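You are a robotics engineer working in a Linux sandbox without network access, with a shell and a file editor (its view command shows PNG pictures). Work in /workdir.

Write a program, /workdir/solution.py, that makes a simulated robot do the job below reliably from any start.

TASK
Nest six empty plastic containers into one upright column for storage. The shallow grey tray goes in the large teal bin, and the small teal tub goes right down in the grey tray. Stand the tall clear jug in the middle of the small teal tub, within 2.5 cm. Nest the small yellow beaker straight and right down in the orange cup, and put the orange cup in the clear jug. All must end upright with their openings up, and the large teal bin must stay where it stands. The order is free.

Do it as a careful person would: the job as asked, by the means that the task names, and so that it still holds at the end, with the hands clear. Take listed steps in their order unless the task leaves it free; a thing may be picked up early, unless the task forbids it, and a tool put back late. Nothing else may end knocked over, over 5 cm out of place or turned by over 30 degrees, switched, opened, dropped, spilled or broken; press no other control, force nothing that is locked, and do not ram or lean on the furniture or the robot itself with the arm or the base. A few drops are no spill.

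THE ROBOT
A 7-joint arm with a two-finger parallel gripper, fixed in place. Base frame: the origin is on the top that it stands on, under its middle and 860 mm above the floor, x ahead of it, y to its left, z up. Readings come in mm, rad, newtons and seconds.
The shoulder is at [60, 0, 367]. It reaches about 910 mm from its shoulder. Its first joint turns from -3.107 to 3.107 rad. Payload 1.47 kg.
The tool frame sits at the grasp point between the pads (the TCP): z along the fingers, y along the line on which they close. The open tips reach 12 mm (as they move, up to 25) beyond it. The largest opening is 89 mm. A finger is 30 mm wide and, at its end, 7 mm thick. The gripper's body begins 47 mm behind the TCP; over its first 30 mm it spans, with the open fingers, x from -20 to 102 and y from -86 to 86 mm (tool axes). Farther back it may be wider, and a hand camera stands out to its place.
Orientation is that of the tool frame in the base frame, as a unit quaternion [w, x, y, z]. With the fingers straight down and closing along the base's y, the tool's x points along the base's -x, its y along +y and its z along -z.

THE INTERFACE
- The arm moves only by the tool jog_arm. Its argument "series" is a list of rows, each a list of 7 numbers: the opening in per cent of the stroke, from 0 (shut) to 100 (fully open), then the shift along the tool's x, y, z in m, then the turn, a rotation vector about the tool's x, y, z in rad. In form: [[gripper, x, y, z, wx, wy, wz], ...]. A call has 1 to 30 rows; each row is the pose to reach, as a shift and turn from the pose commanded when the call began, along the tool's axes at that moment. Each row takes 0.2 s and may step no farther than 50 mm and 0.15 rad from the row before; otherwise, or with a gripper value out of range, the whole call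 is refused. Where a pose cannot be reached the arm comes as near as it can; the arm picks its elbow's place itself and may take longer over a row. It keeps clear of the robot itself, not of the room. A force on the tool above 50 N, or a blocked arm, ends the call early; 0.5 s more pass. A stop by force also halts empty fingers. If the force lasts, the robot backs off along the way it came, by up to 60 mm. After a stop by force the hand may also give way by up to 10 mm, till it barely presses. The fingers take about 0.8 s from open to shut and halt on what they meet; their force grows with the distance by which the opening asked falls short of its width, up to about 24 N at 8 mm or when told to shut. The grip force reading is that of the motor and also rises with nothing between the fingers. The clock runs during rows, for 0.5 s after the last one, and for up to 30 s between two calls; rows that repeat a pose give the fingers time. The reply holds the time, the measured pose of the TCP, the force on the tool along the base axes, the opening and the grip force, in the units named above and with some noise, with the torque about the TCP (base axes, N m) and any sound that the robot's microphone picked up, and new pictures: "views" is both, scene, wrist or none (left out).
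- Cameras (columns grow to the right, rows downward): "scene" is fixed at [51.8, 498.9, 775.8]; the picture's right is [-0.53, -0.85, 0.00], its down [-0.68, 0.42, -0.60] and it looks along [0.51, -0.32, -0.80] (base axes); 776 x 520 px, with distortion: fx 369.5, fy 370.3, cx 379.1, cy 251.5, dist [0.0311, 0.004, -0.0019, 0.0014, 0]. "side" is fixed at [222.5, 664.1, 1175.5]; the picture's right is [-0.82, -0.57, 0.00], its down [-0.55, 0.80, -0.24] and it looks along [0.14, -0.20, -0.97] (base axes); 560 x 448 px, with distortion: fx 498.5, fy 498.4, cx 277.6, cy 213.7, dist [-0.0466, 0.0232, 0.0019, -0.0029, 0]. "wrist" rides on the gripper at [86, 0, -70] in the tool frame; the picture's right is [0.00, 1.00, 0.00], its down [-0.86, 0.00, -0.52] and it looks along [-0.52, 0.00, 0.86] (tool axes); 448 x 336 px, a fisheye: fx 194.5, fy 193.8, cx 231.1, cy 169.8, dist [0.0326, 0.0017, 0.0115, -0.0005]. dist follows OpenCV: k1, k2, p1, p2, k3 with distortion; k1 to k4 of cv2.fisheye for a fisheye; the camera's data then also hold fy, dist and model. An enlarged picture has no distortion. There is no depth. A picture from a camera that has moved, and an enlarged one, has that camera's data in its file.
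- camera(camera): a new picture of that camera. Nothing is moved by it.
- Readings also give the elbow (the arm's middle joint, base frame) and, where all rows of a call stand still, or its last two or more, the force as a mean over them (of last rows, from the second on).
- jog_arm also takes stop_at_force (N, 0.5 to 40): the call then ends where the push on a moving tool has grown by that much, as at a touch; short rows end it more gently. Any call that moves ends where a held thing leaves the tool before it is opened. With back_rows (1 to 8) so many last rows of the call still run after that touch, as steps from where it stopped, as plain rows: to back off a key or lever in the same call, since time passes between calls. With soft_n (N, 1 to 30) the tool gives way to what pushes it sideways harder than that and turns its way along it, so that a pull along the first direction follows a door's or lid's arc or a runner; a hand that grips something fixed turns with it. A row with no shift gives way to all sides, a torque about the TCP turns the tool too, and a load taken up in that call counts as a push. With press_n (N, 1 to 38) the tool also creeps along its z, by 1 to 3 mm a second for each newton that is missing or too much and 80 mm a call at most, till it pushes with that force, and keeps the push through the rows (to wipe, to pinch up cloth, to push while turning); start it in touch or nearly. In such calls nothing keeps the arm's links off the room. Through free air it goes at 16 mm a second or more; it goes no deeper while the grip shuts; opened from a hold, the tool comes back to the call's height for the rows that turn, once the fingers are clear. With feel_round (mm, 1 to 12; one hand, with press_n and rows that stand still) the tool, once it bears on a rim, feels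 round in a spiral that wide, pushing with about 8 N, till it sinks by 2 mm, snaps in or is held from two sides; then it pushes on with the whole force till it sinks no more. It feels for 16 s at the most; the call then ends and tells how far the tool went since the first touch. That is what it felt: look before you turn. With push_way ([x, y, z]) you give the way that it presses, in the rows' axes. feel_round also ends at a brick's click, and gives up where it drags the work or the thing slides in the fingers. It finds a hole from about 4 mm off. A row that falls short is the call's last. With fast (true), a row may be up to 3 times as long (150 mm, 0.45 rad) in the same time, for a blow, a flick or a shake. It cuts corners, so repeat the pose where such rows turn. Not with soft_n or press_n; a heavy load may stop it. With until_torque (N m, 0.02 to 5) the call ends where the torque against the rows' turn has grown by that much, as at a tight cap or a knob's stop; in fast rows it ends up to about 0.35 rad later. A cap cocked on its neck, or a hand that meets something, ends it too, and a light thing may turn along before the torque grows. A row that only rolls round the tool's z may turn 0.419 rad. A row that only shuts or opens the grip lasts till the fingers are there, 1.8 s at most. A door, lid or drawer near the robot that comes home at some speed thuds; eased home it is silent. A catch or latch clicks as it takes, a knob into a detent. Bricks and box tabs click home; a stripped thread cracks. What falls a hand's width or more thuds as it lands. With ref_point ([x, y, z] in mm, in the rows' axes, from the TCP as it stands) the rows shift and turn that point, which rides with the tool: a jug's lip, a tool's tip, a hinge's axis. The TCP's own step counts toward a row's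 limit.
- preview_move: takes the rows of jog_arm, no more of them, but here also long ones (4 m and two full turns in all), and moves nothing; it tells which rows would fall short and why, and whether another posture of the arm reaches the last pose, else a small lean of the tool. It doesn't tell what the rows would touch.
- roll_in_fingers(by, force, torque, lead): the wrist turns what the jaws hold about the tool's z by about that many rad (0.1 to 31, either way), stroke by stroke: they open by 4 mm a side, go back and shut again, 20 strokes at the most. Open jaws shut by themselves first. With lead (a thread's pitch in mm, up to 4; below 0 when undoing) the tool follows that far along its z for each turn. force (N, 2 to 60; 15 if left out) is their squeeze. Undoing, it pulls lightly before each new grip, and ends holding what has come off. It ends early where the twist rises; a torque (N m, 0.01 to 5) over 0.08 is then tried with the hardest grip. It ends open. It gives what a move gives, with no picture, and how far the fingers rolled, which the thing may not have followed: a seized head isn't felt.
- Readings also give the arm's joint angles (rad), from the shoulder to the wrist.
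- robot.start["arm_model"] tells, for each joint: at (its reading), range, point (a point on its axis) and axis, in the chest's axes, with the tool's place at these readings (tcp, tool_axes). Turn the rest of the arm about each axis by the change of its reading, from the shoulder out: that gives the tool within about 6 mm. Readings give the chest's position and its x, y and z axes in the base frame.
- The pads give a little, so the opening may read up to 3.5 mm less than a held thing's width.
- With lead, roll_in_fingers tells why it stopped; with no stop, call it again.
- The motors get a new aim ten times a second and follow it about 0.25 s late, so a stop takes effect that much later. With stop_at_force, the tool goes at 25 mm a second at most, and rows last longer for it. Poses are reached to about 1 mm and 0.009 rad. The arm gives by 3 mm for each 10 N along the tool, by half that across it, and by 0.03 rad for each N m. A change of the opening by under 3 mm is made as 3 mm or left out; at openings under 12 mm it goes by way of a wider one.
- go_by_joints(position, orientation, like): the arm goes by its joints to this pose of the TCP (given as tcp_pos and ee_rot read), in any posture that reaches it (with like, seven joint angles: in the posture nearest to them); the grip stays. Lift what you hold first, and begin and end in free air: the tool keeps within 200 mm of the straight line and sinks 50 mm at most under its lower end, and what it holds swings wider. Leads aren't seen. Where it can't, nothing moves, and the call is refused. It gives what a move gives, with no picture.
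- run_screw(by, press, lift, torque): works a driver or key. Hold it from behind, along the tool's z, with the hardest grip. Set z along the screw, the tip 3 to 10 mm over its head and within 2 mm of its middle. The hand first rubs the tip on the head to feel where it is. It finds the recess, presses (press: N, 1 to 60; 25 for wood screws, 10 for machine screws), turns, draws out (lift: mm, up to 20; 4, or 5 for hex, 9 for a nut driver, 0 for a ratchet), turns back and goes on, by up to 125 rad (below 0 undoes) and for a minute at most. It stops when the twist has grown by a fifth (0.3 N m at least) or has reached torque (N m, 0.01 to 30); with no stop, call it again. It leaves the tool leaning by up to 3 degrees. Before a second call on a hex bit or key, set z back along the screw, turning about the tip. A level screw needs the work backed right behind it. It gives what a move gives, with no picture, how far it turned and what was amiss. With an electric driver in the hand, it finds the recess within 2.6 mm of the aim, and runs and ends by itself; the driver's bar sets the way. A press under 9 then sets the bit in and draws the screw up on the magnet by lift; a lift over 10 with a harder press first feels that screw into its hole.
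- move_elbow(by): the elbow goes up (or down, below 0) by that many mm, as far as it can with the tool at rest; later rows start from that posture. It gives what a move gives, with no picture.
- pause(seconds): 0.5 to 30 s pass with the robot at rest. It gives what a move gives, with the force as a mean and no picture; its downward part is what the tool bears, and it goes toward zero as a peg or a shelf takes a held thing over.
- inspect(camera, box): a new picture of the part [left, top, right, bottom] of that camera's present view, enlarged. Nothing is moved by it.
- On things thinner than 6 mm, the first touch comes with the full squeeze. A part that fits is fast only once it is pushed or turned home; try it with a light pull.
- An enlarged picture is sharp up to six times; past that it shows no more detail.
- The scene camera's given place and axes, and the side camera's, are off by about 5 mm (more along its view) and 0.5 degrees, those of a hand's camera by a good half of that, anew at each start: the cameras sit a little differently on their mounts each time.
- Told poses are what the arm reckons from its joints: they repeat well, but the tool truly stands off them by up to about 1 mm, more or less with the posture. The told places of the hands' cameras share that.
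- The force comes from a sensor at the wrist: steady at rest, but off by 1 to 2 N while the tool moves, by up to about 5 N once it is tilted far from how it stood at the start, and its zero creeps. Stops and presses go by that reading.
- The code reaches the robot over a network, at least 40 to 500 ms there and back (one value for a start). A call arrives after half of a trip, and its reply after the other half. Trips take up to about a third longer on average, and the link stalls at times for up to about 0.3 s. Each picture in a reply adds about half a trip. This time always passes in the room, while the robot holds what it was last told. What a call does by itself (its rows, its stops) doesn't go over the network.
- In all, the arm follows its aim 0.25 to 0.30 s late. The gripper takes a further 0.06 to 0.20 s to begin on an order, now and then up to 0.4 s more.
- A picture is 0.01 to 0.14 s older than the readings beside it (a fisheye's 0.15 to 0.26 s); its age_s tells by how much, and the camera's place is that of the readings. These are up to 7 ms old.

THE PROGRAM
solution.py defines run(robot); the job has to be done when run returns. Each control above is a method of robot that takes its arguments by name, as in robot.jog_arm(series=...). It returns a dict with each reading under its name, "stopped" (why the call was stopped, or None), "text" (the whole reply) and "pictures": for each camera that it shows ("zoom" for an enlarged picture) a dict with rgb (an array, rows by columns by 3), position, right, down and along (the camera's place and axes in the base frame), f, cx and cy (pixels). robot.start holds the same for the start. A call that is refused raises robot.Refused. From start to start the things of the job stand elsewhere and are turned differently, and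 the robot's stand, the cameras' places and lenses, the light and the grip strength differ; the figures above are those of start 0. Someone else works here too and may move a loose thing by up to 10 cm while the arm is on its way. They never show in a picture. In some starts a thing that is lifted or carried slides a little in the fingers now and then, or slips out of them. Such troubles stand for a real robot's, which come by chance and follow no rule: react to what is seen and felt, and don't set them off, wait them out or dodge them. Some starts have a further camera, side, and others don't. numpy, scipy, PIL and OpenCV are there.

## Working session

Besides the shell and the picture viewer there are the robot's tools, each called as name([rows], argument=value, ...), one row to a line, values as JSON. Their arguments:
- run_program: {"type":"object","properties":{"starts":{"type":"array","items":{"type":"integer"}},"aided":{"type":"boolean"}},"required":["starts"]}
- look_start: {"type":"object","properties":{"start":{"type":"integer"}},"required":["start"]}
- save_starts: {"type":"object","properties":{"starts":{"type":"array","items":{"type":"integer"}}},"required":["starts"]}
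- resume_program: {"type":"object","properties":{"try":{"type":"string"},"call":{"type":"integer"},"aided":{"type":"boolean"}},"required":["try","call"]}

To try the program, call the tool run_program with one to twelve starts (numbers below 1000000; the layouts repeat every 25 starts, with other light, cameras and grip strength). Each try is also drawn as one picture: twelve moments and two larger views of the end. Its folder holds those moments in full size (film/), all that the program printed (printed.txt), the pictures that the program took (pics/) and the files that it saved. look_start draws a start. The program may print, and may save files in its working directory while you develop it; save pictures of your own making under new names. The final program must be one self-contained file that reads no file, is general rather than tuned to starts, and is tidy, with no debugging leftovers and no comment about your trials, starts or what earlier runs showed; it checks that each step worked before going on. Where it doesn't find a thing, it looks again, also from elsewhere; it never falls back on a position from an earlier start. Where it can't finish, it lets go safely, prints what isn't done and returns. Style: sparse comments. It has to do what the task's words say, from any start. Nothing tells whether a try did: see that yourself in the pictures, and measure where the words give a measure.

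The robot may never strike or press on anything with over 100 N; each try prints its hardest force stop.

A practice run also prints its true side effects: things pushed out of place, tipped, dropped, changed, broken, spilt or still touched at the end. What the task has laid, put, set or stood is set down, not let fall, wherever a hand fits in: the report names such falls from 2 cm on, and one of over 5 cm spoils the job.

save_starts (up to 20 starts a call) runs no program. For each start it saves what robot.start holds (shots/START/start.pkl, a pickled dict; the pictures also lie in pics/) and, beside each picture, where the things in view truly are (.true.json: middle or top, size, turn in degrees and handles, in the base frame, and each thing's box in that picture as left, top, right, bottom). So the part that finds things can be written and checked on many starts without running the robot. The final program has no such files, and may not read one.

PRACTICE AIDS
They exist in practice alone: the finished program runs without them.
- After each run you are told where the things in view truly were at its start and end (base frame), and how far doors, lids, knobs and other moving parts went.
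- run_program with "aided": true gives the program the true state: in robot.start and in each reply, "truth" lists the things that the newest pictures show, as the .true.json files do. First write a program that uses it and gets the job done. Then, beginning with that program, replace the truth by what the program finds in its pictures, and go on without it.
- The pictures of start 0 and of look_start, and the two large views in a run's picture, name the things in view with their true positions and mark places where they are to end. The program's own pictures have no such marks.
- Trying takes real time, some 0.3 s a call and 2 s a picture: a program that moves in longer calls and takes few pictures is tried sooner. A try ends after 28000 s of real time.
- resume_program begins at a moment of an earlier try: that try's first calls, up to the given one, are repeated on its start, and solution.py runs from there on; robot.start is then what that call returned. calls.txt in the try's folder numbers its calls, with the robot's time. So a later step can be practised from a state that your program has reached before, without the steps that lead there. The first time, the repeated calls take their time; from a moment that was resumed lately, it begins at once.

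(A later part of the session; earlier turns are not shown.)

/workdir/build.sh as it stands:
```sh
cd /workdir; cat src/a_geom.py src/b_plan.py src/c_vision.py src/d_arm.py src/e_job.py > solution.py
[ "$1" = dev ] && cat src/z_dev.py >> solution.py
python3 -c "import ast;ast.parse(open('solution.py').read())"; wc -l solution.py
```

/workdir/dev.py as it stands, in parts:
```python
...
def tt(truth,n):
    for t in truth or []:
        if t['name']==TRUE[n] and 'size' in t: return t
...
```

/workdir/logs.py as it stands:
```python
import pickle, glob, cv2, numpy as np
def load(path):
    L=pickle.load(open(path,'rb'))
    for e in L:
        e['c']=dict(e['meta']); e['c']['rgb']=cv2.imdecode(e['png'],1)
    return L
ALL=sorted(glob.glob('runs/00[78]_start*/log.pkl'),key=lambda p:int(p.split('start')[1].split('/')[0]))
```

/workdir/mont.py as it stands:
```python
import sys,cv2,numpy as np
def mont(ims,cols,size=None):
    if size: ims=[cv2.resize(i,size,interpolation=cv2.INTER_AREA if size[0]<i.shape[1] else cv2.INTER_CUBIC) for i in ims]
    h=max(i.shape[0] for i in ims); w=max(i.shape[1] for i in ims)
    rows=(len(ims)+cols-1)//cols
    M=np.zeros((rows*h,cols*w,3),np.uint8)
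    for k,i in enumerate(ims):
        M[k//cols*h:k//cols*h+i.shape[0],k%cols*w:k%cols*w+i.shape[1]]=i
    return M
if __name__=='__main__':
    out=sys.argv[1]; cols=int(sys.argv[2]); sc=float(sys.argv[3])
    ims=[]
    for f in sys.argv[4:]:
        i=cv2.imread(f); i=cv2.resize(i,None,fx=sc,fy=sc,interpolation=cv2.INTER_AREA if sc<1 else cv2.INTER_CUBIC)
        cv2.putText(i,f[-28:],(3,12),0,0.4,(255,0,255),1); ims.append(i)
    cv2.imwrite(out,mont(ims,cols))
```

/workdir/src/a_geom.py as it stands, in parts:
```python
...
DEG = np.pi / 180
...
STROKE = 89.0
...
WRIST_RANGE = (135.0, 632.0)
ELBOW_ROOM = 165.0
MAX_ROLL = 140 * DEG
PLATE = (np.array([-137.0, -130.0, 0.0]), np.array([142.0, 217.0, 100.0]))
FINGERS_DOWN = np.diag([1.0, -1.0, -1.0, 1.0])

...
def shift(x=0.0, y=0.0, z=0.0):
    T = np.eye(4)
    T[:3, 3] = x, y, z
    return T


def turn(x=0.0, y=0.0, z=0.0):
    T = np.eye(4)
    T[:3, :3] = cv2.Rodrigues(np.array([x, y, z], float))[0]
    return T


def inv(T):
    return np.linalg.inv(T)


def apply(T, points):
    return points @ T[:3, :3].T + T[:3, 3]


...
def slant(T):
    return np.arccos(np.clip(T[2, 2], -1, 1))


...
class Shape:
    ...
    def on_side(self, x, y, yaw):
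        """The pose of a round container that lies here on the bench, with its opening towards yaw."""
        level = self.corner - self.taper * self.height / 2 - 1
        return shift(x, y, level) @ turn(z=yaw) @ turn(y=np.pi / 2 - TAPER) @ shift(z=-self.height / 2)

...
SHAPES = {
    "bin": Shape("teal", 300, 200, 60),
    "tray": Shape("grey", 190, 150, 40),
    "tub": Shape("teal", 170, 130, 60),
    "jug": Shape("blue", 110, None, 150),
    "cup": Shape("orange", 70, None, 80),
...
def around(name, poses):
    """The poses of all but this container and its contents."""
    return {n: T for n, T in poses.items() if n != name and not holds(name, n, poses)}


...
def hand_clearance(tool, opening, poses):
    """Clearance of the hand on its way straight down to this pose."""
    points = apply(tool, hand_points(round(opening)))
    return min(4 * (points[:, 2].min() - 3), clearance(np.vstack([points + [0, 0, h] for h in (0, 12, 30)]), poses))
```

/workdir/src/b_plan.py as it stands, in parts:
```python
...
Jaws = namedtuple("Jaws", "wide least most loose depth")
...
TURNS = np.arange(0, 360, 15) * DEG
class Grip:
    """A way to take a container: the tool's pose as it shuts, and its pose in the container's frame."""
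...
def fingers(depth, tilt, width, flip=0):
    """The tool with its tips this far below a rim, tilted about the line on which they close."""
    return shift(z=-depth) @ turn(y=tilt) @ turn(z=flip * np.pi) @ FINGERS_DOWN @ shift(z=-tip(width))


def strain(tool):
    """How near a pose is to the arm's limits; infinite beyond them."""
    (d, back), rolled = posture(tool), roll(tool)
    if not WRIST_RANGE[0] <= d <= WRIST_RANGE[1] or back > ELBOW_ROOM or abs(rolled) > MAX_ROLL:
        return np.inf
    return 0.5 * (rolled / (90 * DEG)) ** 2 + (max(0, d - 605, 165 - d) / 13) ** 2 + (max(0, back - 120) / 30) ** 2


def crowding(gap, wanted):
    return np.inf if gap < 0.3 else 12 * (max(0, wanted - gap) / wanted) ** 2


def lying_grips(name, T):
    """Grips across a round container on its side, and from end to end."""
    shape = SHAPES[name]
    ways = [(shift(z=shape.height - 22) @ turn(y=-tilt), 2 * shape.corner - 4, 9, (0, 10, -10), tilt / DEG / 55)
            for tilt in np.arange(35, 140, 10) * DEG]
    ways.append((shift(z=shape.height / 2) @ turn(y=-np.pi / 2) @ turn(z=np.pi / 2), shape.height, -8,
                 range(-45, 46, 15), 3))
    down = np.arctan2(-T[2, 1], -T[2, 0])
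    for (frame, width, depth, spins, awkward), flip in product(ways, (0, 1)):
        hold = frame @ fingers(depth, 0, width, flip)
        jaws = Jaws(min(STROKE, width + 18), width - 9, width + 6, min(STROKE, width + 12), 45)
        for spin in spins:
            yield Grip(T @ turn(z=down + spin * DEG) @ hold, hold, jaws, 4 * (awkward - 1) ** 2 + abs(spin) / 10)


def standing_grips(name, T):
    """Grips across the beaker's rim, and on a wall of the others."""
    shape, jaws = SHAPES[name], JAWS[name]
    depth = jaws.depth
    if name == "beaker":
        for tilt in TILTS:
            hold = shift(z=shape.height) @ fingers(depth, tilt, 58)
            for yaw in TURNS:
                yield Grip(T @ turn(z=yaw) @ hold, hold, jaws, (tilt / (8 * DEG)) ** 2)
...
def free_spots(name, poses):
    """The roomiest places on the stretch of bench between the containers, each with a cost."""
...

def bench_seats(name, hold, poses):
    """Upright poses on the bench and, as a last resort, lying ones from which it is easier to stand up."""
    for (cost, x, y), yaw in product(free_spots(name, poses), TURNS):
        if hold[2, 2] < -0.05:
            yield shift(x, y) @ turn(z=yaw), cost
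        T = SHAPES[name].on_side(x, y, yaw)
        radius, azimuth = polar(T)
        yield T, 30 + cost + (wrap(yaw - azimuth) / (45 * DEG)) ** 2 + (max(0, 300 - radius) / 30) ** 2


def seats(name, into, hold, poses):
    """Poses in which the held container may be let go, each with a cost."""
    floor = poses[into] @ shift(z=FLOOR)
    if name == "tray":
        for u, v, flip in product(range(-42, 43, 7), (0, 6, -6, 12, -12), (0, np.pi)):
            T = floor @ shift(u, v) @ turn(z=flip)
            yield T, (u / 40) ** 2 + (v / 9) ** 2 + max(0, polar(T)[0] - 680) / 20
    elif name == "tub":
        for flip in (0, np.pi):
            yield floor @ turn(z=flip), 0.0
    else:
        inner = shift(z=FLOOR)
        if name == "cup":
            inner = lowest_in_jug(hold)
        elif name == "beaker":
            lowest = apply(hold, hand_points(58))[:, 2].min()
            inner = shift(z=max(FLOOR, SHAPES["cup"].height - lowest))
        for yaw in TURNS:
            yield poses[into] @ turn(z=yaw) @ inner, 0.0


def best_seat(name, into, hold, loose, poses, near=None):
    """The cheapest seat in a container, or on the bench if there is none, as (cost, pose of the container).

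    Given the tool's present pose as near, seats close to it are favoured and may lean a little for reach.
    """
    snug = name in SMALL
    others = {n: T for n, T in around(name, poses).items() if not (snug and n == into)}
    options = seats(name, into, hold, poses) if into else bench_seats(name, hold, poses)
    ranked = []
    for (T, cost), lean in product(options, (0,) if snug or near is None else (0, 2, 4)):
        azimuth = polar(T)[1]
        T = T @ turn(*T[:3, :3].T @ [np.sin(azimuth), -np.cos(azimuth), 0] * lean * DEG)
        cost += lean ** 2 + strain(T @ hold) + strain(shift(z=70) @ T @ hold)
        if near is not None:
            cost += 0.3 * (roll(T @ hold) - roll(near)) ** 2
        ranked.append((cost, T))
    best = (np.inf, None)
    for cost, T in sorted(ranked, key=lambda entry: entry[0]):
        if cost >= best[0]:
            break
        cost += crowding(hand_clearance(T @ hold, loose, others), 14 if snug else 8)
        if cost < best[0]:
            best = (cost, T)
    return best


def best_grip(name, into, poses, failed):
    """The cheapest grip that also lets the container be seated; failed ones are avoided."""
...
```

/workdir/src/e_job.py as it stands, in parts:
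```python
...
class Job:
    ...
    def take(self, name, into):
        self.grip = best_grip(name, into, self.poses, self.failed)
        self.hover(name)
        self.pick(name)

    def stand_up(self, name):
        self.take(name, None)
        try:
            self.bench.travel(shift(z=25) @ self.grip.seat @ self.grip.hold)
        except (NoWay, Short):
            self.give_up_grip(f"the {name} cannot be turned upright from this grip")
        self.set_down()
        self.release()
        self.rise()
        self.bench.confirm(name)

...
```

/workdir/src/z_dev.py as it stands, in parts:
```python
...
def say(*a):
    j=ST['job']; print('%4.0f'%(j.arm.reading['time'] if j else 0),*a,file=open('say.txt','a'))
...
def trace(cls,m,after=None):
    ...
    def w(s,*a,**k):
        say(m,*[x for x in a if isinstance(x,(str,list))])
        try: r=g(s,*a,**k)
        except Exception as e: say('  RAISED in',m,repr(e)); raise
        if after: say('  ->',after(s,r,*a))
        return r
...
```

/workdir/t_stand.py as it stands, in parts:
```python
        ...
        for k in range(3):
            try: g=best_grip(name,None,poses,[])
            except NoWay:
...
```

```bash
cd /workdir && cut -c1-190 runs/017_start14/say.txt | sed 's/  */ /g' | grep -v "look \(bin\|tub\|tray\|jug\|cup\) s0.9\|look \(bin\|tub\|tray\|jug\|cup\) s1.0" | grep -v "look beaker s0.[0-6]" | head -150
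```

```text
 65 find
 71 square_up
 72 -> [-0. -0.4 0. 2.1 0. 1.3 0. ]
 94 fit #8 look beaker s0.88 n152 [-3.3 17.7 2.6 -0. -0. 21.3] [218.7 -6.3 29.8] y-139 t87.0 TRUE [217.0, -6.0, 27.0] y137 t88
 94 fit #8 look beaker s0.88 n152 [-3.3 17.7 2.6 -0. -0. -2.3] [218.7 -6.3 29.8] y-139 t87.0 TRUE [217.0, -6.0, 27.0] y137 t88
 97 fit #9 look beaker s0.82 n152 [ 2.1 1.3 4. 0. -0. -0.5] [220.8 -4.9 33.8] y-1 t87.0 TRUE [217.0, -6.0, 27.0] y137 t88
 97 calibrate
 110 -> (array([ 0.3, -1.8, 5.6]), array([0., 0., 0.]))
 110 nest beaker cup
 117 fit #14 look beaker s0.82 n152 [-3.3 -0.5 2.1 0. -0. 21.1] [217.5 -5.5 29.2] y-140 t87.0 TRUE [217.0, -6.0, 27.0] y137 t88
 117 fit #14 look beaker s0.80 n152 [-3.4 -0.5 2. 0. -0. -2.5] [217.4 -5.5 29.2] y-140 t87.0 TRUE [217.0, -6.0, 27.0] y137 t88
 119 fit #15 look beaker s0.88 n152 [-0.1 0. 0.6 0. -0. 0.1] [217.4 -5.5 29.8] y-0 t87.0 TRUE [217.0, -6.0, 27.0] y137 t88
 119 stand_up beaker
 119 hover beaker
 127 fit #16 hover beaker s0.93 n152 [-0.1 -1.9 -2.6 -0. -0. 0.4] [217.3 -7.4 27.2] y1 t87.0 TRUE [217.0, -6.0, 27.0] y137 t88
 127 -> grip cost 5.0 roll -134 slant 18/105 wd 156 hold [-12. 0. 45.]
 127 pick beaker
 136 -> (59.1, [-0.7, 0.1, -0.3])
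 147 stop: stopped in row 11: the force on the tool changed by as much as was asked; the commanded po [723.3, -69.8, 39.5] [-0.5, 0.2, 0.4] 59.1 
 150 release
 151 -> ([723.3, -69.8, 39.5], [-0.7, 0.2, -0.5])
 158 fit #17 look beaker s0.96 n142 [-1.6 0.5 2.3 0. 0. -0. ] [712.5 -69.2 29.5] y-0 t87.0 TRUE [712.0, -70.0, 27.0] y-84 t88
 161 fit #18 look beaker s0.93 n142 [-0.2 -0.1 0.4 0. 0. 0.1] [712.3 -69.3 29.9] y0 t87.0 TRUE [712.0, -70.0, 27.0] y-84 t88
 161 nest beaker cup
 169 fit #20 look beaker s0.95 n142 [ 0.3 -0.1 -0.2 0. 0. -0. ] [712.6 -69.3 29.6] y0 t87.0 TRUE [712.0, -70.0, 27.0] y-84 t88
 169 stand_up beaker
 169 hover beaker
 173 fit #21 hover beaker s0.79 n152 [ 0.6 0.2 -0.1 -0. 0. -0.1] [713.3 -69.1 29.5] y-0 t87.0 TRUE [712.0, -70.0, 27.0] y-84 t88
 173 -> grip cost 1.2 roll 6 slant 2/85 wd 608 hold [-12. 0. 49.]
 173 pick beaker
 182 -> (59.1, [-0.2, -0.3, -0.6])
 182 stop: stopped in row 4: the held thing left the tool; the commanded pose is now the measured one [726.3, -69.1, 96.8] [-0.1, 0.0, -0.3] 0.0 
 184 RAISED in stand_up Trouble('the load slipped out of the fingers')
 184 RAISED in nest Trouble('the load slipped out of the fingers')
 184 recover
 184 release
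 186 -> ([726.3, -69.2, 96.9], [-0.2, -0.1, -0.2])
 190 review
 194 square_up
 196 -> [-0.1 -0.4 -0. 2.1 -0. 1.4 -0. ]
 215 fit #27 look beaker s0.86 n102 [26.3 -0.3 -1.6 -0. 0. 0.4] [739.2 -69.3 25.5] y1 t87.0 TRUE [739.0, -69.0, 27.0] y-83 t88
 215 fit #27 look beaker s0.86 n102 [ 26.3 -0.3 -1.6 -0. 0. -23.1] [739.2 -69.3 25.5] y1 t87.0 TRUE [739.0, -69.0, 27.0] y-83 t88
 215 fit #27 look beaker s0.89 n102 [26.3 -0.4 -1.7 -0. 0. 23.9] [739.2 -69.4 25.5] y1 t87.0 TRUE [739.0, -69.0, 27.0] y-83 t88
 218 fit #28 look beaker s0.95 n142 [ 0.9 0.9 4. -0. 0. 0.1] [740.1 -68.5 29.5] y0 t87.0 TRUE [739.0, -69.0, 27.0] y-83 t88
 218 nest beaker cup
 227 fit #30 look beaker s0.96 n142 [-0.4 -0.4 0. -0. 0. -0.1] [739.7 -68.9 29.5] y-0 t87.0 TRUE [739.0, -69.0, 27.0] y-83 t88
 227 stand_up beaker
 227 hover beaker
 231 fit #31 hover beaker s0.87 n152 [ 0.6 0.1 -1.5 -0. -0. -0. ] [740.3 -68.8 28. ] y-0 t87.0 TRUE [739.0, -69.0, 27.0] y-83 t88
 231 -> grip cost 6.2 roll 5 slant 10/85 wd 632 hold [-12. 0. 49.]
 231 pick beaker
 240 -> (58.1, [-0.5, 0.2, -0.5])
 247 RAISED in stand_up Trouble('the beaker cannot be turned upright from this grip')
 247 RAISED in nest Trouble('the beaker cannot be turned upright from this grip')
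 247 recover
 253 stop: stopped in row 6: the force on the tool changed by as much as was asked; the commanded pos [748.7, -58.5, 41.2] [-0.5, 0.0, 0.5] 58.1 
 255 release
 256 -> ([748.3, -58.2, 40.9], [-0.6, 0.2, 0.0])
 260 review
 265 square_up
 267 -> [-0.1 -0.4 -0. 2.1 -0. 1.4 0. ]
 276 fit #34 look tray s0.89 n396 [ 0.2 0.3 -1.1 0. 0. -0. ] [906.1 -60.5 21.2] y132 t0.0 TRUE [905.0, -61.0, 20.0] y-48 t0
 287 fit #37 look beaker s0.96 n142 [-1.4 0.7 2.6 -0. 0. 0.6] [733.6 -60.3 29.8] y1 t87.0 TRUE [733.0, -61.0, 27.0] y-83 t88
 290 fit #38 look beaker s0.96 n146 [ 0.3 -0. -0.2 0. 0. -0. ] [733.9 -60.3 29.6] y-9 t87.0 TRUE [733.0, -61.0, 27.0] y-83 t88
 290 nest beaker cup
 298 fit #40 look beaker s0.93 n146 [-0.1 0.1 -0.2 0. 0. -0.1] [733.8 -60.2 29.4] y-9 t87.0 TRUE [733.0, -61.0, 27.0] y-83 t88
 298 stand_up beaker
 298 hover beaker
 302 fit #41 hover beaker s0.93 n152 [ 0. 0.6 -1.7 -0. -0. 0.3] [733.8 -59.5 27.7] y-8 t87.0 TRUE [733.0, -61.0, 27.0] y-83 t88
 302 -> grip cost 4.3 roll 6 slant 21/105 wd 556 hold [-12. 0. 45.]
 302 pick beaker
 310 -> (58.1, [0.3, 0.1, -0.9])
 312 stop: stopped in row 11: the force on the tool changed by as much as was asked; the commanded po [724.7, -67.6, 41.1] [-0.1, 0.5, 0.2] 58.1 
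 315 release
 316 -> ([723.9, -68.1, 41.2], [-0.4, 0.3, -0.5])
 323 fit #42 look beaker s0.94 n142 [ 0.6 -4.7 1.8 0. 0. 0.5] [716.1 -72.3 29. ] y1 t87.0 TRUE [715.0, -73.0, 27.0] y-83 t88
 326 fit #43 look beaker s0.96 n142 [-0.1 0.1 0.5 -0. 0. 0. ] [716.1 -72.3 29.5] y0 t87.0 TRUE [715.0, -73.0, 27.0] y-83 t88
 326 nest beaker cup
 334 fit #45 look beaker s0.95 n142 [-0. -0.1 -0.2 -0. 0. 0.1] [716. -72.4 29.4] y0 t87.0 TRUE [715.0, -73.0, 27.0] y-83 t88
 334 stand_up beaker
 334 hover beaker
 338 fit #46 hover beaker s0.88 n152 [ 0.3 0.6 -0.3 0. 0. -0.1] [716.3 -71.8 29. ] y0 t87.0 TRUE [715.0, -73.0, 27.0] y-83 t88
 338 -> grip cost 3.2 roll 8 slant 10/85 wd 618 hold [-12. 0. 49.]
 338 pick beaker
 347 -> (58.1, [0.8, -0.3, -0.8])
 353 RAISED in stand_up Trouble('the beaker cannot be turned upright from this grip')
 353 RAISED in nest Trouble('the beaker cannot be turned upright from this grip')
 353 recover
 353 stop: stopped in row 27: the held thing left the tool; the commanded pose is now the measured on [732.0, -72.7, 74.3] [0.4, 0.4, 5.0] 33.7 
 360 release
 362 -> ([731.9, -72.9, 74.2], [0.9, -0.2, -0.1])
 366 review
 370 square_up
 372 -> [-0.1 -0.4 -0. 2.1 -0. 1.4 0. ]
 381 fit #49 look tray s0.88 n396 [ 0.3 0.4 -0.2 0. 0. 0. ] [905.7 -60.6 21.1] y132 t0.0 TRUE [905.0, -61.0, 20.0] y-48 t0
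 391 fit #52 look beaker s0.84 n114 [24. 4.7 -1.1 0. 0. -0.5] [742.6 -66.1 26.1] y-1 t87.0 TRUE [742.0, -68.0, 27.0] y-86 t88
 391 fit #52 look beaker s0.85 n114 [ 24.1 4.6 -1.2 0. 0. -24.2] [742.6 -66.1 26. ] y-1 t87.0 TRUE [742.0, -68.0, 27.0] y-86 t88
 391 fit #52 look beaker s0.83 n114 [24. 4.7 -1. 0. 0. 23. ] [742.6 -66.1 26.1] y-1 t87.0 TRUE [742.0, -68.0, 27.0] y-86 t88
 393 fit #53 look beaker s0.95 n146 [ 0.7 -1.2 3.7 0. 0. -0.2] [743.3 -67.4 29.7] y10 t87.0 TRUE [742.0, -68.0, 27.0] y-86 t88
 393 nest beaker cup
 401 fit #55 look beaker s0.96 n146 [-0.2 0.1 -0.4 0. 0. -0.1] [743.1 -67.3 29.3] y10 t87.0 TRUE [742.0, -68.0, 27.0] y-86 t88
 401 stand_up beaker
 401 hover beaker
 405 fit #56 hover beaker s0.92 n152 [-0.1 0.4 -2.1 0. 0. 0. ] [743. -66.9 27.3] y10 t87.0 TRUE [742.0, -68.0, 27.0] y-86 t88
 405 -> grip cost 4.8 roll 4 slant 28/115 wd 531 hold [-11. 0. 43.]
 405 pick beaker
 414 -> (59.1, [-0.6, 0.5, -1.3])
 415 stop: stopped in row 11: the force on the tool changed by as much as was asked; the commanded po [720.8, -76.0, 39.2] [-0.3, 0.6, -0.1] 59.1 
 418 release
 420 -> ([720.7, -76.1, 39.2], [-0.6, 0.7, -0.5])
 426 fit #57 look beaker s0.95 n142 [-0.7 -0.4 2. 0. 0. 0.3] [712.9 -76.5 29.1] y1 t87.0 TRUE [713.0, -77.0, 27.0] y-84 t88
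 430 fit #58 look beaker s0.96 n142 [ 0.3 0.5 0.5 -0. 0. -0. ] [713.2 -76. 29.7] y-0 t87.0 TRUE [713.0, -77.0, 27.0] y-84 t88
 430 nest beaker cup
 438 fit #60 look beaker s0.96 n142 [-0.1 -0.1 0. -0. 0. 0. ] [713.1 -76. 29.7] y0 t87.0 TRUE [713.0, -77.0, 27.0] y-84 t88
 438 stand_up beaker
 438 hover beaker
 441 fit #61 hover beaker s0.87 n152 [ 0.7 0.1 -0.5 -0. 0. -0. ] [713.8 -76. 29.2] y0 t87.0 TRUE [713.0, -77.0, 27.0] y-84 t88
 441 -> grip cost 7.3 roll 7 slant 2/85 wd 609 hold [-12. 0. 49.]
 441 pick beaker
 450 -> (59.1, [0.3, -0.6, -0.6])
 450 stop: stopped in row 30: the arm was blocked (forearm on something outside); the commanded pose [774.5, 23.2, 91.0] [3.9, 2.0, -2.0] 59.1 
 457 RAISED in stand_up Trouble('stopped in row 30: the arm was blocked (forearm on something outside); the commanded pose is now the measured one')
 457 RAISED in nest Trouble('stopped in row 30: the arm was blocked (forearm on something outside); the commanded pose is now the measured one')
 457 recover
 457 stop: stopped in row 27: the held thing left the tool; the commanded pose is now the measured on [728.1, -76.1, 89.8] [0.7, -0.1, 0.0] 29.7 
 463 release
 465 -> ([728.1, -76.6, 90.1], [0.4, -0.3, -0.1])
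 469 review
 473 square_up
 474 -> [-0.1 -0.4 -0. 2.1 -0. 1.4 0. ]
 484 fit #64 look tray s0.89 n396 [-0.2 -0.9 0.1 0. -0. -0.2] [906.5 -60.1 21.2] y132 t0.0 TRUE [906.0, -61.0, 20.0] y-48 t0
 494 find ['beaker']
 499 square_up
 500 -> [-0.1 -0.4 0. 2.1 0. 1.4 0. ]
 506 fit #71 look beaker s0.88 n111 [ 5.5 2. 3.9 0. 0. -2.9] [ 812.5 -109. 31. ] y-50 t87.0 TRUE [811.0, -110.0, 28.0] y-141 t88
 509 fit #72 look beaker s0.87 n111 [ 0.1 0. 0.9 0. -0. 0. ] [ 812.6 -109. 31.9] y1 t87.0 TRUE [811.0, -110.0, 28.0] y-141 t88
 509 nest beaker cup
 518 fit #74 look beaker s0.87 n111 [-0.2 0. 0. -0. -0. -0. ] [ 812.4 -108.9 31.9] y1 t87.0 TRUE [811.0, -110.0, 28.0] y-141 t88
 518 stand_up beaker
 518 hover beaker
 522 fit #75 hover beaker s0.89 n108 [ 1.5 -1.2 -1.7 0. 0. -0.3] [ 813.9 -110.1 30.2] y0 t87.0 TRUE [811.0, -110.0, 28.0] y-141 t88
 522 -> grip cost 6.0 roll -43 slant 21/105 wd 623 hold [-12. 0. 45.]
 522 pick beaker
 535 -> (61.1, [-0.8, 0.2, -2.8])
 539 stop: stopped in row 9: the force on the tool changed by as much as was asked; the commanded pos [741.9, -109.4, 48.7] [0.0, 0.5, -0.3] 59.7 
 542 release
 543 -> ([740.8, -108.8, 48.9], [-0.3, 0.6, -0.7])
 550 fit #76 look beaker s0.92 n146 [-3.5 -9.7 1.9 -0. 0. -8.2] [ 729.6 -116.8 29.1] y-16 t87.0 TRUE [729.0, -117.0, 27.0] y-106 t88
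 550 fit #76 look beaker s0.89 n146 [-3.5 -9.9 1.9 -0. 0. 15.3] [ 729.5 -116.9 29. ] y-16 t87.0 TRUE [729.0, -117.0, 27.0] y-106 t88
 553 fit #77 look beaker s0.88 n142 [0.2 0.2 0.7 0. 0. 0.1] [ 729.8 -116.6 29.9] y-15 t87.0 TRUE [729.0, -117.0, 27.0] y-106 t88
```

```bash
cd /workdir && cut -c1-190 runs/017_start14/say.txt | sed 's/  */ /g' | awk '$1>=553' | grep -v " look " | head -60; ls runs/017_start14/film
```

```text
 553 nest beaker cup
 561 stand_up beaker
 561 hover beaker
 564 fit #80 hover beaker s0.89 n152 [ 1.3 0.1 -1.2 0. 0. -0.1] [ 731. -116.6 28.9] y-15 t87.0 TRUE [729.0, -117.0, 27.0] y-106 t88
 564 fit #80 hover tray s0.12 n158 [-0.5 1.5 -0. 0. -0. -0.4] [905.8 -61.4 21.2] y132 t0.0 TRUE [779.0, -15.0, 20.0] y-13 t0
 564 RAISED in hover Trouble('the tray has been moved')
 564 RAISED in stand_up Trouble('the tray has been moved')
 564 RAISED in nest Trouble('the tray has been moved')
 564 recover
 568 review
 573 square_up
 574 -> [-0.2 -0.4 -0. 2.1 -0. 1.4 0. ]
 584 find ['tray']
 588 square_up
 590 -> [-0.1 -0.4 0. 2.1 0. 1.3 -0. ]
 606 nest beaker cup
 614 stand_up beaker
 614 hover beaker
 618 fit #93 hover beaker s0.93 n101 [ 0. 1.7 -0.5 0. 0. 1.1] [ 729.7 -114.9 29.5] y-13 t87.0 TRUE [729.0, -117.0, 27.0] y-106 t88
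 618 -> grip cost 16.4 roll 86 slant 3/90 wd 593 hold [-26. 0. 35.]
 618 pick beaker
 628 -> (71.3, [0.2, -0.2, -0.6])
 632 stop: stopped in row 9: the force on the tool changed by as much as was asked; the commanded pos [638.1, 53.6, 57.4] [-0.3, -0.3, 0.4] 70.3 
 635 release
 636 -> ([637.4, 52.8, 57.4], [0.2, -0.5, 0.1])
 648 nest beaker cup
 655 stand_up beaker
 655 hover beaker
 659 fit #98 hover beaker s0.88 n120 [ 3.4 -0.7 -0.7 -0. -0. -0. ] [640.9 50.3 29.6] y-15 t87.0 TRUE [637.0, 51.0, 27.0] y-105 t88
 659 -> grip cost 1.2 roll -17 slant 24/65 wd 610 hold [-11. 0. 53.]
 659 pick beaker
 669 -> (58.4, [1.3, -0.8, -0.3])
 677 stop: stopped in row 9: the force on the tool changed by as much as was asked; the commanded pos [642.9, 63.8, 58.3] [-2.1, 1.8, 0.8] 58.1 
 679 release
 681 -> ([642.2, 64.2, 58.3], [-2.1, 2.0, 0.1])
 690 nest beaker cup
 696 hover beaker
 700 fit #102 hover beaker s0.76 n172 [-0. -0.9 -0.3 -0. 0. -0. ] [640.5 52.4 35.5] y-90 t0.0 TRUE [641.0, 52.0, 35.0] y167 t0
 700 -> grip cost 0.2 roll 55 slant 0/0 wd 508 hold [ 0. 0. 81.]
 700 pick beaker
 708 -> (56.8, [0.0, -0.4, -0.6])
 708 fit #103 watch_load beaker s0.62 n109 [-3.5 -0.5 5. 0.3 -1.3 0. ] [637.2 47.8 55.7] y60 t2.7 TRUE [641.0, 52.0, 60.0] y168 t0
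 708 line_up beaker cup
 714 fit #104 watch_load beaker s0.68 n105 [ 3.1 0.2 -4.8 -0.2 2.2 -0. ] [ 419.3 -123.2 134. ] y0 t4.1 TRUE [418.0, -123.0, 134.0] y108 t2
 714 fit #104 watch_target cup s0.69 n86 [-0. 0.9 0. -0. -0. -0. ] [ 412.6 -121.4 40.3] y0 t0.0 TRUE [412.0, -122.0, 40.0] y-177 t0
 716 fit #105 watch_load beaker s0.62 n106 [-0.4 0.3 0.2 0. 0.1 -0. ] [ 412.5 -122.1 129.1] y-15 t0.1 TRUE [412.0, -122.0, 129.0] y93 t2
 716 fit #105 watch_target cup s0.80 n115 [-0.7 -0.2 0. -0. -0. -0. ] [ 411.9 -121.6 40.3] y0 t0.0 TRUE [412.0, -122.0, 40.0] y-177 t0
 718 -> goal [ 412.4 -121.7 101.7] wd 305
 721 stop: stopped in row 7: the force on the tool changed by as much as was asked; the commanded pos [413.7, -122.0, 102.6] [0.5, -0.4, 0.6] 56.8 
 723 release
 724 -> ([413.2, -121.2, 102.5], [0.4, -0.7, 0.0])
 731 fit #106 shows beaker s0.95 n75 [-1.3 0.2 -1.6 -0. 0. 0. ] [ 412.5 -122.1 36.9] y-15 t0.0 TRUE [412.0, -122.0, 39.0] y93 t0
 731 nest cup jug
 736 fit #108 shows beaker s0.95 n75 [0. 0. 0. 0. 0. 0.] [ 412.4 -121.8 37.1] y-15 t0.0 TRUE [412.0, -122.0, 39.0] y93 t0
 736 hover cup
 739 fit #109 hover cup s0.82 n138 [-0.4 0.2 0.5 -0. -0. 0. ] [ 411.9 -121.8 40.1] y0 t0.0 TRUE [412.0, -122.0, 40.0] y-177 t0
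 739 -> grip cost 0.0 roll -0 slant 3/3 wd 297 hold [ 0. -29. 91.]
 739 pick cup
 750 -> (13.5, [0.1, -0.2, -0.9])
 750 fit #110 watch_load cup s0.83 n127 [-0.8 -0.1 -0.7 0.4 0.4 -0. ] [ 412.2 -120.9 65.6] y165 t1.0 TRUE [412.0, -121.0, 65.0] y-178 t0
00_63s.png
01_83s.png
02_110s.png
03_143s.png
04_184s.png
05_231s.png
06_311s.png
07_397s.png
08_491s.png
09_593s.png
10_733s.png
11_896s.png
```

View /workdir/runs/017_start14/film.png

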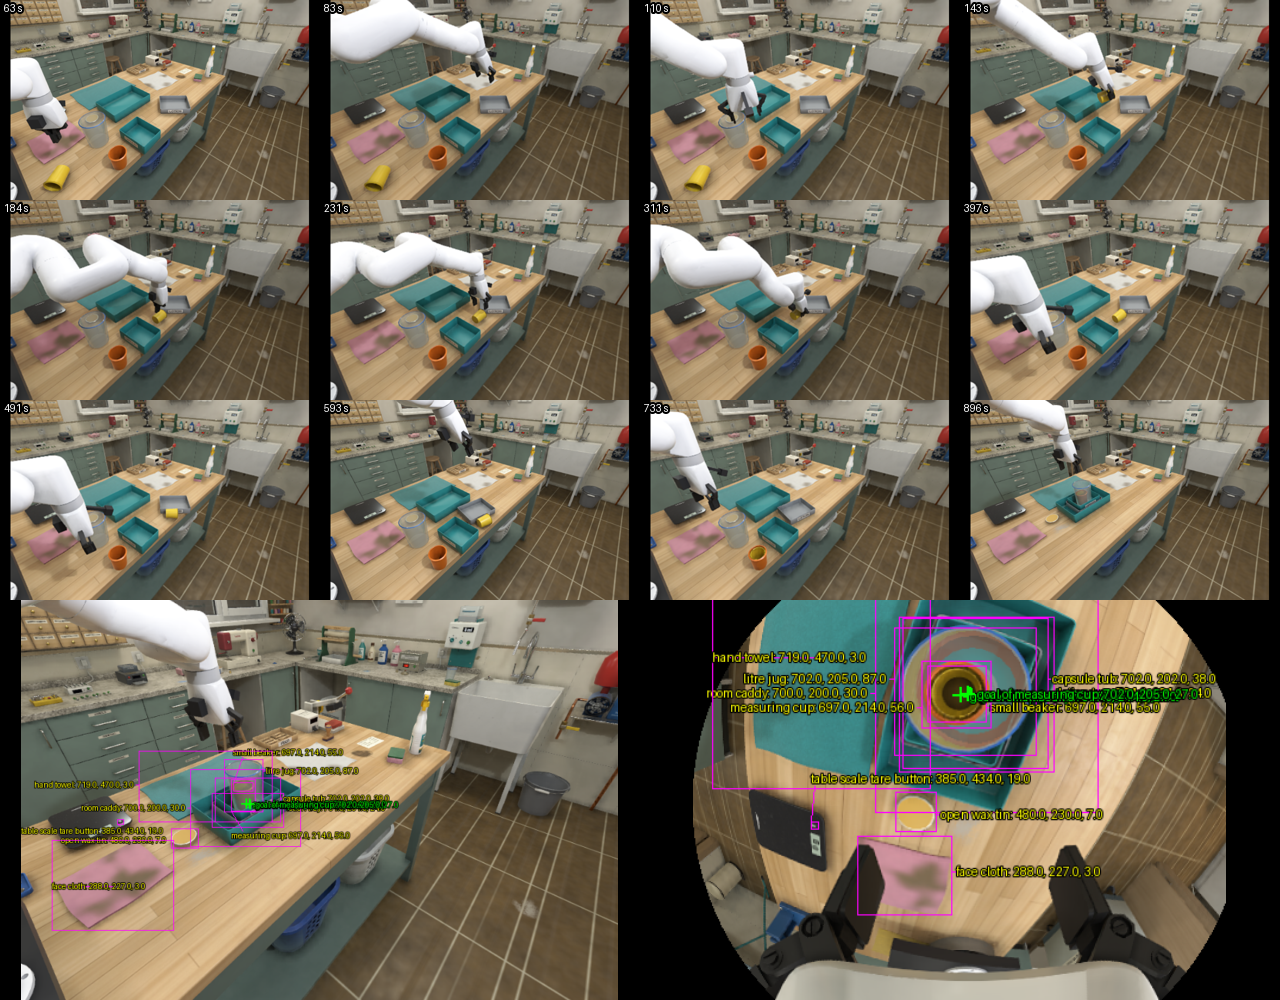

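```bash
cd /workdir && cat > t_slide.py <<'EOF'
from dev import *
import sys
for r in sys.argv[1:]:
  for d in sorted(glob.glob(f'runs/{r}_start*'),key=lambda p:int(p.split('start')[1])):
    L=pickle.load(open(d+'/log.pkl','rb')); seq={}; 
    for e in L:
        if e['load'] and e['cam']=='wrist':
            n=next(iter(e['load'])); t=tt(e['truth'],n)
            if t: seq.setdefault(n,[]).append((apply(inv(e['tool']),np.array(t['centre'])),t['tilt'],e['time']))
    out=''
    for n,v in seq.items():
        dd=np.array([p-v[0][0] for p,_,_ in v]); k=np.linalg.norm(dd,axis=1).argmax()
        if np.linalg.norm(dd[k])>2.2: out+=' | %s %s'%(n,dd[k].round(0))
    print(d[5:],out)
EOF
python3 t_slide.py 009 010 011 015 017
```

```text
009_start1 
009_start4  | tray [-1.  1.  2.] | tub [-1. -2.  1.]
010_start0  | tray [-4.  0. 11.]
010_start5  | tray [-2.  1.  3.] | tub [-1.  1.  4.] | jug [ 3. -2.  3.]
010_start6 
010_start10  | jug [2. 1. 3.]
010_start11 
010_start12 
010_start14 
010_start15  | tub [ 1. -1.  6.]
011_start25  | tray [-1.  0.  5.] | tub [ 0. -1.  4.]
011_start26 
011_start27 
011_start28 
011_start29  | tray [ 0. -1. -3.]
011_start30 
011_start32  | tub [-0. -0.  4.]
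011_start33 
011_start34 
011_start35 
011_start38 
011_start39 
015_start31 
015_start36 
015_start39 
015_start41 
015_start42  | jug [ 0. -0.  5.]
015_start43  | tray [ 4. -0. 15.]
015_start44  | tray [-3.  0.  6.]
015_start45  | beaker [-1. -1. -5.] | jug [-0. -0.  3.]
015_start46 
015_start47 
015_start48 
015_start49  | tray [0. 0. 3.]
017_start14 
```

```bash
cd /workdir && python3 - <<'EOF'
s=open('src/b_plan.py').read()
i=s.index('def lying_grips('); j=s.index('def standing_grips(')
s=s[:i]+'''def lying_grips(name, T, tilts=range(35, 140, 10), ends=True):
    """Grips on a round container on its side: across it, at these angles to its axis, and from end to end."""
    shape = SHAPES[name]
    ways = [(shift(z=shape.height - 24) @ turn(y=-tilt * DEG), 2 * shape.corner - 4, 13, (0, 8, -8), 0)
            for tilt in tilts]
    if ends:
        ways.append((shift(z=shape.height / 2) @ turn(y=-np.pi / 2) @ turn(z=np.pi / 2), shape.height, -6,
                     range(-45, 46, 15), 8))
    down = np.arctan2(-T[2, 1], -T[2, 0])
    for (frame, width, depth, spins, cost), flip in product(ways, (0, 1)):
        hold = frame @ fingers(depth, 0, width, flip)
        jaws = Jaws(min(STROKE, width + 18), width - 9, width + 6, min(STROKE, width + 12), 45)
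        for spin in spins:
            tool = T @ turn(z=down + spin * DEG) @ hold
            yield Grip(tool, hold, jaws, cost + abs(spin) / 8 + (slant(tool @ FINGERS_DOWN) / (35 * DEG)) ** 2)


'''+s[j:]
s=s.replace('''    if not WRIST_RANGE[0] <= d <= WRIST_RANGE[1] or back > ELBOW_ROOM or abs(rolled) > MAX_ROLL:
        return np.inf
''','''    reached = WRIST_RANGE[0] <= d <= WRIST_RANGE[1] and back <= ELBOW_ROOM
    if not reached or abs(rolled) > MAX_ROLL or slant(tool @ FINGERS_DOWN) > MAX_SLANT:
        return np.inf
''')
i=s.index('def bench_seats('); j=s.index('def seats(')
s=s[:i]+'''def bench_seats(name, poses):
    """Upright poses on the bench and, as a last resort, lying ones from which the container can be stood up."""
    others, options = around(name, poses), []
    for (cost, x, y), yaw in product(free_spots(name, poses), TURNS):
        T = SHAPES[name].on_side(x, y, yaw)
        grips = [(strain(grip.tool), grip) for grip in lying_grips(name, T, [55], ends=False)][::3]
        ease = [effort + crowding(hand_clearance(grip.tool, grip.jaws.wide, others), 25)
                for effort, grip in grips if effort < np.inf]
        options += [(shift(x, y) @ turn(z=yaw), cost), (T, 30 + cost + min(ease, default=np.inf))]
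    return options


'''+s[j:]
s=s.replace('''    """The cheapest seat in a container, or on the bench if there is none, as (cost, pose of the container).
''','''    """The cheapest seat, as (cost, pose of the container); into is a container's name or a list of seats.
''')
s=s.replace("seats(name, into, hold, poses) if into else bench_seats(name, hold, poses)","seats(name, into, hold, poses) if isinstance(into, str) else into")
open('src/b_plan.py','w').write(s)
s=open('src/a_geom.py').read()
s=s.replace("MAX_ROLL = 140 * DEG\n","MAX_ROLL = 140 * DEG\nMAX_SLANT = 57 * DEG\n")
open('src/a_geom.py','w').write(s)
s=open('src/e_job.py').read()
s=s.replace("self.take(name, None)","self.take(name, bench_seats(name, self.poses))")
open('src/e_job.py','w').write(s)
s=open('t_stand.py').read()
s=s.replace("best_grip(name,None,poses,[])","best_grip(name,bench_seats(name,poses),poses,[])")
open('t_stand.py','w').write(s)
s=open('src/z_dev.py').read()
s=s.replace("say(m,*[x for x in a if isinstance(x,(str,list))])","say(m,*[x for x in a if isinstance(x,(str,list)) and len(x)<9])")
open('src/z_dev.py','w').write(s)
EOF
sh build.sh; time python3 t_stand.py
```

```text
1300 solution.py
 5 | b NONE0 gap0 r383 az-131 clear0 reach73 4.8s
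13 | b NONE0 gap22 r265 az50 clear0 reach78 6.7s
{'ok0': 55, 'ok1': 43, 'none0': 2}
real	2m25.908s
user	2m25.863s
sys	0m0.043s
```

```bash
cd /workdir && sh build.sh dev; cat > show.sh <<'EOF'
cut -c1-170 runs/$1/say.txt | sed 's/  */ /g' | grep -v " look \| square_up\|> \[-\?0\.\|as much as was asked\|RAISED in nest\|line_up\|release\|-> goal\|-> (\[\| pick "
EOF
```

```text
1362 solution.py
```

resume_program(try="runs/010_start14", call=37, aided=true)

```text
start 14: the program ran to its end; ended at 252 s after 103 calls; force stops 0; side effects: small beaker tipped; picture: runs/018_start14/film.png
truly, at the start (base frame, mm): lotion tray middle [905.0, -61.0, 20.0], turned -48.0 degrees; room caddy middle [700.0, 200.0, 30.0], turned 180.0 degrees; capsule tub middle [572.0, -86.0, 30.0], turned -87.0 degrees; litre jug middle [420.0, 60.0, 75.0], turned 180.0 degrees; small beaker middle [271.0, 39.0, 35.0], turned -172.0 degrees; measuring cup middle [412.0, -122.0, 40.0], turned -177.0 degrees; open wax tin middle [480.0, 230.0, 7.0], turned 180.0 degrees; face cloth middle [288.0, 227.0, 3.0], its own corners [[381.0, 337.0, 3.0], [184.0, 322.0, 3.0], [198.0, 124.0, 3.0], [395.0, 139.0, 3.0]], 100% lying open; table scale tare button middle [385.0, 434.0, 19.0], slid to -0.0 (shut 0.0, open 2.0)
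truly, at the end (base frame, mm): lotion tray middle [905.0, -61.0, 20.0], turned -48.0 degrees; room caddy middle [700.0, 200.0, 30.0], turned 180.0 degrees; capsule tub middle [572.0, -86.0, 30.0], turned -87.0 degrees; litre jug middle [420.0, 60.0, 75.0], turned 180.0 degrees; small beaker middle [320.0, 90.0, 27.0], turned -169.0 degrees; measuring cup middle [412.0, -122.0, 40.0], turned -177.0 degrees; face cloth middle [288.0, 228.0, 3.0], its own corners [[381.0, 337.0, 3.0], [184.0, 322.0, 3.0], [199.0, 124.0, 3.0], [394.0, 139.0, 3.0]], 100% lying open; open wax tin middle [480.0, 230.0, 7.0], turned 180.0 degrees; snap stud middle [129.0, 354.0, 7.0], turned 3.0 degrees; snap stud middle [99.0, 353.0, 7.0], turned 2.0 degrees; duster middle [-52.0, 188.0, 1.0], its own corners [[48.0, 267.0, 1.0], [-127.0, 289.0, 1.0], [-150.0, 112.0, 1.0], [26.0, 91.0, 1.0]], 100% lying open; snap stud middle [72.0, 353.0, 7.0], turned 4.0 degrees; stud tray middle [100.0, 370.0, 8.0], turned 0.0 degrees; snap stud middle [129.0, 386.0, 7.0], turned 3.0 degrees; snap stud middle [102.0, 385.0, 7.0], turned 0.0 degrees; table scale tare button middle [385.0, 434.0, 19.0], slid to -0.0 (shut 0.0, open 2.0)
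truly, parts that move: table scale tare button slides from 0 (shut) to 2 (open) mm: -0 at the start, -0 to -0 on the way, -0 at the end
Trying again: the load slipped out of the fingers.
Trying again: the load slipped out of the fingers.
Trying again: there is no clear way.
Trying again: there is no clear way.
Trying again: there is no clear way.
Trying again: there is no clear way.
Trying again: there is no clear way.
Trying again: there is no clear way.
Trying again: there is no clear way.
Trying again: there is no clear way.
Trying again: there is no clear way.
Trying again: there is no clear way.
Trying again: there is no clear way.
Trying again: there is no clear way.
Trying again: there is no clear way.
Trying again: there is no clear way.
Trying again: there is no clear way.
Trying again: there is no clear way.
Trying again: there is no clear way.
Stopped: too many attempts.
Not done: the beaker is not seated in the cup.
Not done: the cup is not seated in the jug.
Not done: the tray is not seated in the bin.
Not done: the tub is not seated in the tray.
Not done: the jug is not seated in the tub.
```

```bash
cd /workdir && sh show.sh 018_start14 | head -70; grep -n "release" -A1 runs/018_start14/say.txt | head -20; sed -n 60,105p runs/018_start14/calls.txt | tr '\n' ';'
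```

```text
 65 find
 107 -> [ 0.6 -0.4 0. 2.1 0. 1.4 -0. ]
 117 calibrate
 130 -> (array([ 0.5, -1.8, 5.5]), array([0., 0., 0.]))
 130 nest beaker cup
 139 stand_up beaker
 139 hover beaker
 143 fit #23 hover beaker s0.89 n152 [ 0.4 1.1 -0.2 -0. 0. 0.1] [218.1 -4.5 29.7] y0 t87.0 TRUE [217.0, -6.0, 27.0] y137 t88
 143 -> grip cost 0.7 roll 44 slant 18/105 wd 158 hold [-8. 0. 44.]
 152 -> (58.7, [-0.6, 0.3, -0.1])
 173 nest beaker cup
 178 stand_up beaker
 178 hover beaker
 186 fit #28 hover beaker s0.94 n152 [-1.1 2.2 -0.5 0. 0. -0. ] [277.5 7.7 28. ] y120 t87.0 TRUE [279.0, 5.0, 27.0] y35 t88
 186 -> grip cost 1.6 roll 113 slant 32/55 wd 164 hold [-7. 0. 51.]
 194 -> (59.1, [-2.5, 1.1, -0.7])
 194 stop: stopped in row 5: the held thing left the tool; the commanded pose is now the measured one [279.2, 22.2, 143.0] [-2.3, 1.6, -0.5] 0.0 
 196 RAISED in stand_up Trouble('the load slipped out of the fingers')
 196 recover
 198 review
 206 -> [ 0.1 -0.4 0. 2.1 0. 1.4 -0. ]
 227 nest beaker cup
 232 stand_up beaker
 232 hover beaker
 239 fit #38 hover beaker s0.91 n142 [ 0.5 -0.3 -1.1 0. 0. 0.2] [259.8 13.1 27.7] y120 t87.0 TRUE [259.0, 13.0, 27.0] y34 t88
 239 -> grip cost 1.7 roll -65 slant 42/45 wd 172 hold [-6. 0. 52.]
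 248 -> (58.7, [-2.4, 1.7, -0.8])
 248 stop: stopped in row 8: the held thing left the tool; the commanded pose is now the measured one [288.0, 29.1, 133.6] [-2.1, 1.3, -0.3] 0.0 
 250 RAISED in stand_up Trouble('the load slipped out of the fingers')
 250 recover
 252 review
 252 RAISED in review NoWay('there is no clear way')
 252 recover
 252 review
 252 RAISED in review NoWay('there is no clear way')
 252 recover
 252 review
 252 RAISED in review NoWay('there is no clear way')
 252 recover
 252 review
 252 RAISED in review NoWay('there is no clear way')
 252 recover
 252 review
 252 RAISED in review NoWay('there is no clear way')
 252 recover
 252 review
 252 RAISED in review NoWay('there is no clear way')
 252 recover
 252 review
 252 RAISED in review NoWay('there is no clear way')
 252 recover
 252 review
 252 RAISED in review NoWay('there is no clear way')
 252 recover
 252 review
 252 RAISED in review NoWay('there is no clear way')
 252 recover
 252 review
 252 RAISED in review NoWay('there is no clear way')
 252 recover
 252 review
 252 RAISED in review NoWay('there is no clear way')
 252 recover
 252 review
 252 RAISED in review NoWay('there is no clear way')
 252 recover
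 252 review
 252 RAISED in review NoWay('there is no clear way')
 252 recover
 252 review
81: 162 release
82- 163   -> ([275.9, 11.6, 37.9], [1.1, -0.4, -0.1])
--
106: 196 release
107- 198   -> ([279.1, 22.1, 142.8], [-2.2, 1.2, -0.3])
--
139: 250 release
140- 252   -> ([288.0, 29.1, 133.6], [-2.0, 1.2, -0.7])
60 97.9 s jog_arm;61 98.0 s inspect;62 100.4 s jog_arm;63 100.5 s inspect;64 105.5 s jog_arm;65 106.9 s go_by_joints;66 107.0 s camera;67 109.6 s jog_arm;68 109.7 s camera;69 109.9 s camera;70 114.3 s jog_arm;71 114.5 s inspect;72 116.8 s jog_arm;73 117.0 s inspect;74 119.6 s jog_arm;75 119.7 s inspect;76 123.5 s jog_arm;77 123.8 s inspect;78 130.0 s jog_arm;79 130.1 s inspect;80 134.0 s jog_arm;81 134.1 s inspect;82 136.6 s jog_arm;83 136.7 s inspect;84 138.9 s jog_arm;85 139.1 s inspect;86 143.4 s jog_arm;87 143.6 s camera;88 145.4 s jog_arm;89 148.5 s jog_arm;90 150.5 s jog_arm;91 152.4 s jog_arm;92 159.2 s jog_arm;93 161.8 s jog_arm;94 163.1 s jog_arm;95 165.0 s jog_arm;96 166.9 s jog_arm;97 171.1 s jog_arm;98 171.2 s inspect;99 173.4 s jog_arm;100 173.5 s inspect;101 175.8 s jog_arm;102 175.9 s inspect;103 178.2 s jog_arm;104 178.3 s inspect;105 185.7 s jog_arm;
```

```bash
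cd /workdir && grep "look beaker" runs/018_start14/say.txt | sed 's/  */ /g' | cut -c1-130 | awk '{k=$3; if(!(k in b) || $6>b[k]){b[k]=$6; l[k]=$0}} END{for(k in l) print l[k]}' | sort -n | head -14; grep "look beaker" runs/018_start14/say.txt | sed 's/  */ /g' | cut -c1-130 | sed -n 1,9p
```

```text
 93 fit #8 look beaker s0.84 n152 [-7.7 14.5 0.8 -0. 0. -2.1] [217.3 -6.5 28. ] y-139 t87.0 TRUE [217.0, -6.0, 27.0] y137 t88
 96 fit #9 look beaker s0.66 n152 [-0.1 -0.2 0.7 -0. 0. -2.6] [217.1 -6.7 27.8] y-140 t87.0 TRUE [217.0, -6.0, 27.0] y137 t88
 98 fit #10 look beaker s0.63 n152 [-27. -3.9 0.2 -0. 0. 21.4] [216. -6.9 27.4] y-139 t87.0 TRUE [217.0, -6.0, 27.0] y137 t88
 100 fit #11 look beaker s0.26 n111 [30.3 34.5 -0.6 -0. -0. 25.2] [234.3 -13.5 26.6] y-87 t87.0 TRUE [217.0, -6.0, 27.0] y137 t88
 114 fit #15 look beaker s0.88 n152 [-2.4 20.7 3.7 0. -0. -2.3] [219.6 -6.3 30.9] y-139 t87.0 TRUE [217.0, -6.0, 27.0] y137 t88
 117 fit #16 look beaker s0.81 n152 [ 1.2 1.3 3.2 0. -0. -0.4] [220.7 -5. 34. ] y-1 t87.0 TRUE [217.0, -6.0, 27.0] y137 t88
 137 fit #21 look beaker s0.87 n152 [-2.9 -1. 2. 0. -0. 21.6] [217.8 -6. 29.2] y-139 t87.0 TRUE [217.0, -6.0, 27.0] y137 t88
 139 fit #22 look beaker s0.86 n152 [-0.1 0.4 0.7 0. -0. -0.4] [217.8 -5.6 29.9] y-0 t87.0 TRUE [217.0, -6.0, 27.0] y137 t88
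 171 fit #24 look beaker s0.90 n146 [-1.3 1.2 1.6 0. 0. 15.2] [278.9 5.5 28.8] y119 t87.0 TRUE [279.0, 5.0, 27.0] y35 t88
 173 fit #25 look beaker s0.89 n146 [-0.2 0.2 -0.4 0. 0. 0. ] [278.7 5.6 28.4] y120 t87.0 TRUE [279.0, 5.0, 27.0] y35 t88
 178 fit #27 look beaker s0.90 n146 [-0.1 -0.1 0.2 0. 0. -0. ] [278.5 5.6 28.5] y120 t87.0 TRUE [279.0, 5.0, 27.0] y35 t88
 224 fit #34 look beaker s0.86 n152 [-27.1 5. 0.8 -0. -0. -6.8] [259.5 13.9 27.9] y122 t87.0 TRUE [259.0, 13.0, 27.0] y34 t88
 227 fit #35 look beaker s0.88 n152 [-0. -0.5 1. -0. -0. 0.2] [259.4 13.3 28.9] y120 t87.0 TRUE [259.0, 13.0, 27.0] y34 t88
 232 fit #37 look beaker s0.89 n152 [-0.2 0. -0.2 -0. -0. -0. ] [259.3 13.4 28.8] y120 t87.0 TRUE [259.0, 13.0, 27.0] y34 t88
 93 fit #8 look beaker s0.19 n172 [0.8 9.9 2.5 0. 0. 0. ] [225.8 -11.1 37.5] y0 t0.0 TRUE [217.0, -6.0, 27.0] y137 t88
 93 fit #8 look beaker s0.63 n152 [-10. 13.1 -1.5 -0. 0. 24.5] [215. -7.9 25.7] y47 t87.0 TRUE [217.0, -6.0, 27.0] y137 t88
 93 fit #8 look beaker s0.63 n152 [-10.3 12.9 -1.6 -0. 0. 0.9] [214.7 -8.1 25.6] y47 t87.0 TRUE [217.0, -6.0, 27.0] y137 t88
 93 fit #8 look beaker s0.15 n146 [ 9.1 7.2 -1.1 -0. -0. 6.6] [234.1 -13.8 26. ] y103 t87.0 TRUE [217.0, -6.0, 27.0] y137 t88
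 93 fit #8 look beaker s0.27 n152 [-27. 11.3 0.2 0. 0. 0.3] [198. -9.7 27.3] y136 t87.0 TRUE [217.0, -6.0, 27.0] y137 t88
 93 fit #8 look beaker s0.26 n152 [-1. 1. -1. 0. -0. 0.2] [224. -20. 26.2] y-180 t87.0 TRUE [217.0, -6.0, 27.0] y137 t88
 93 fit #8 look beaker s0.84 n152 [-7.7 14.5 0.8 -0. 0. -2.1] [217.3 -6.5 28. ] y-139 t87.0 TRUE [217.0, -6.0, 27.0] y137 t88
 93 fit #8 look beaker s0.21 n152 [ 7.5 7. -0.2 -0. -0. 3.2] [232.5 -14. 26.9] y-84 t87.0 TRUE [217.0, -6.0, 27.0] y137 t88
 93 fit #8 look beaker s0.29 n152 [-12.2 29.4 0. 0. 0. -3.2] [212.8 8.4 27.2] y-51 t87.0 TRUE [217.0, -6.0, 27.0] y137 t88
```

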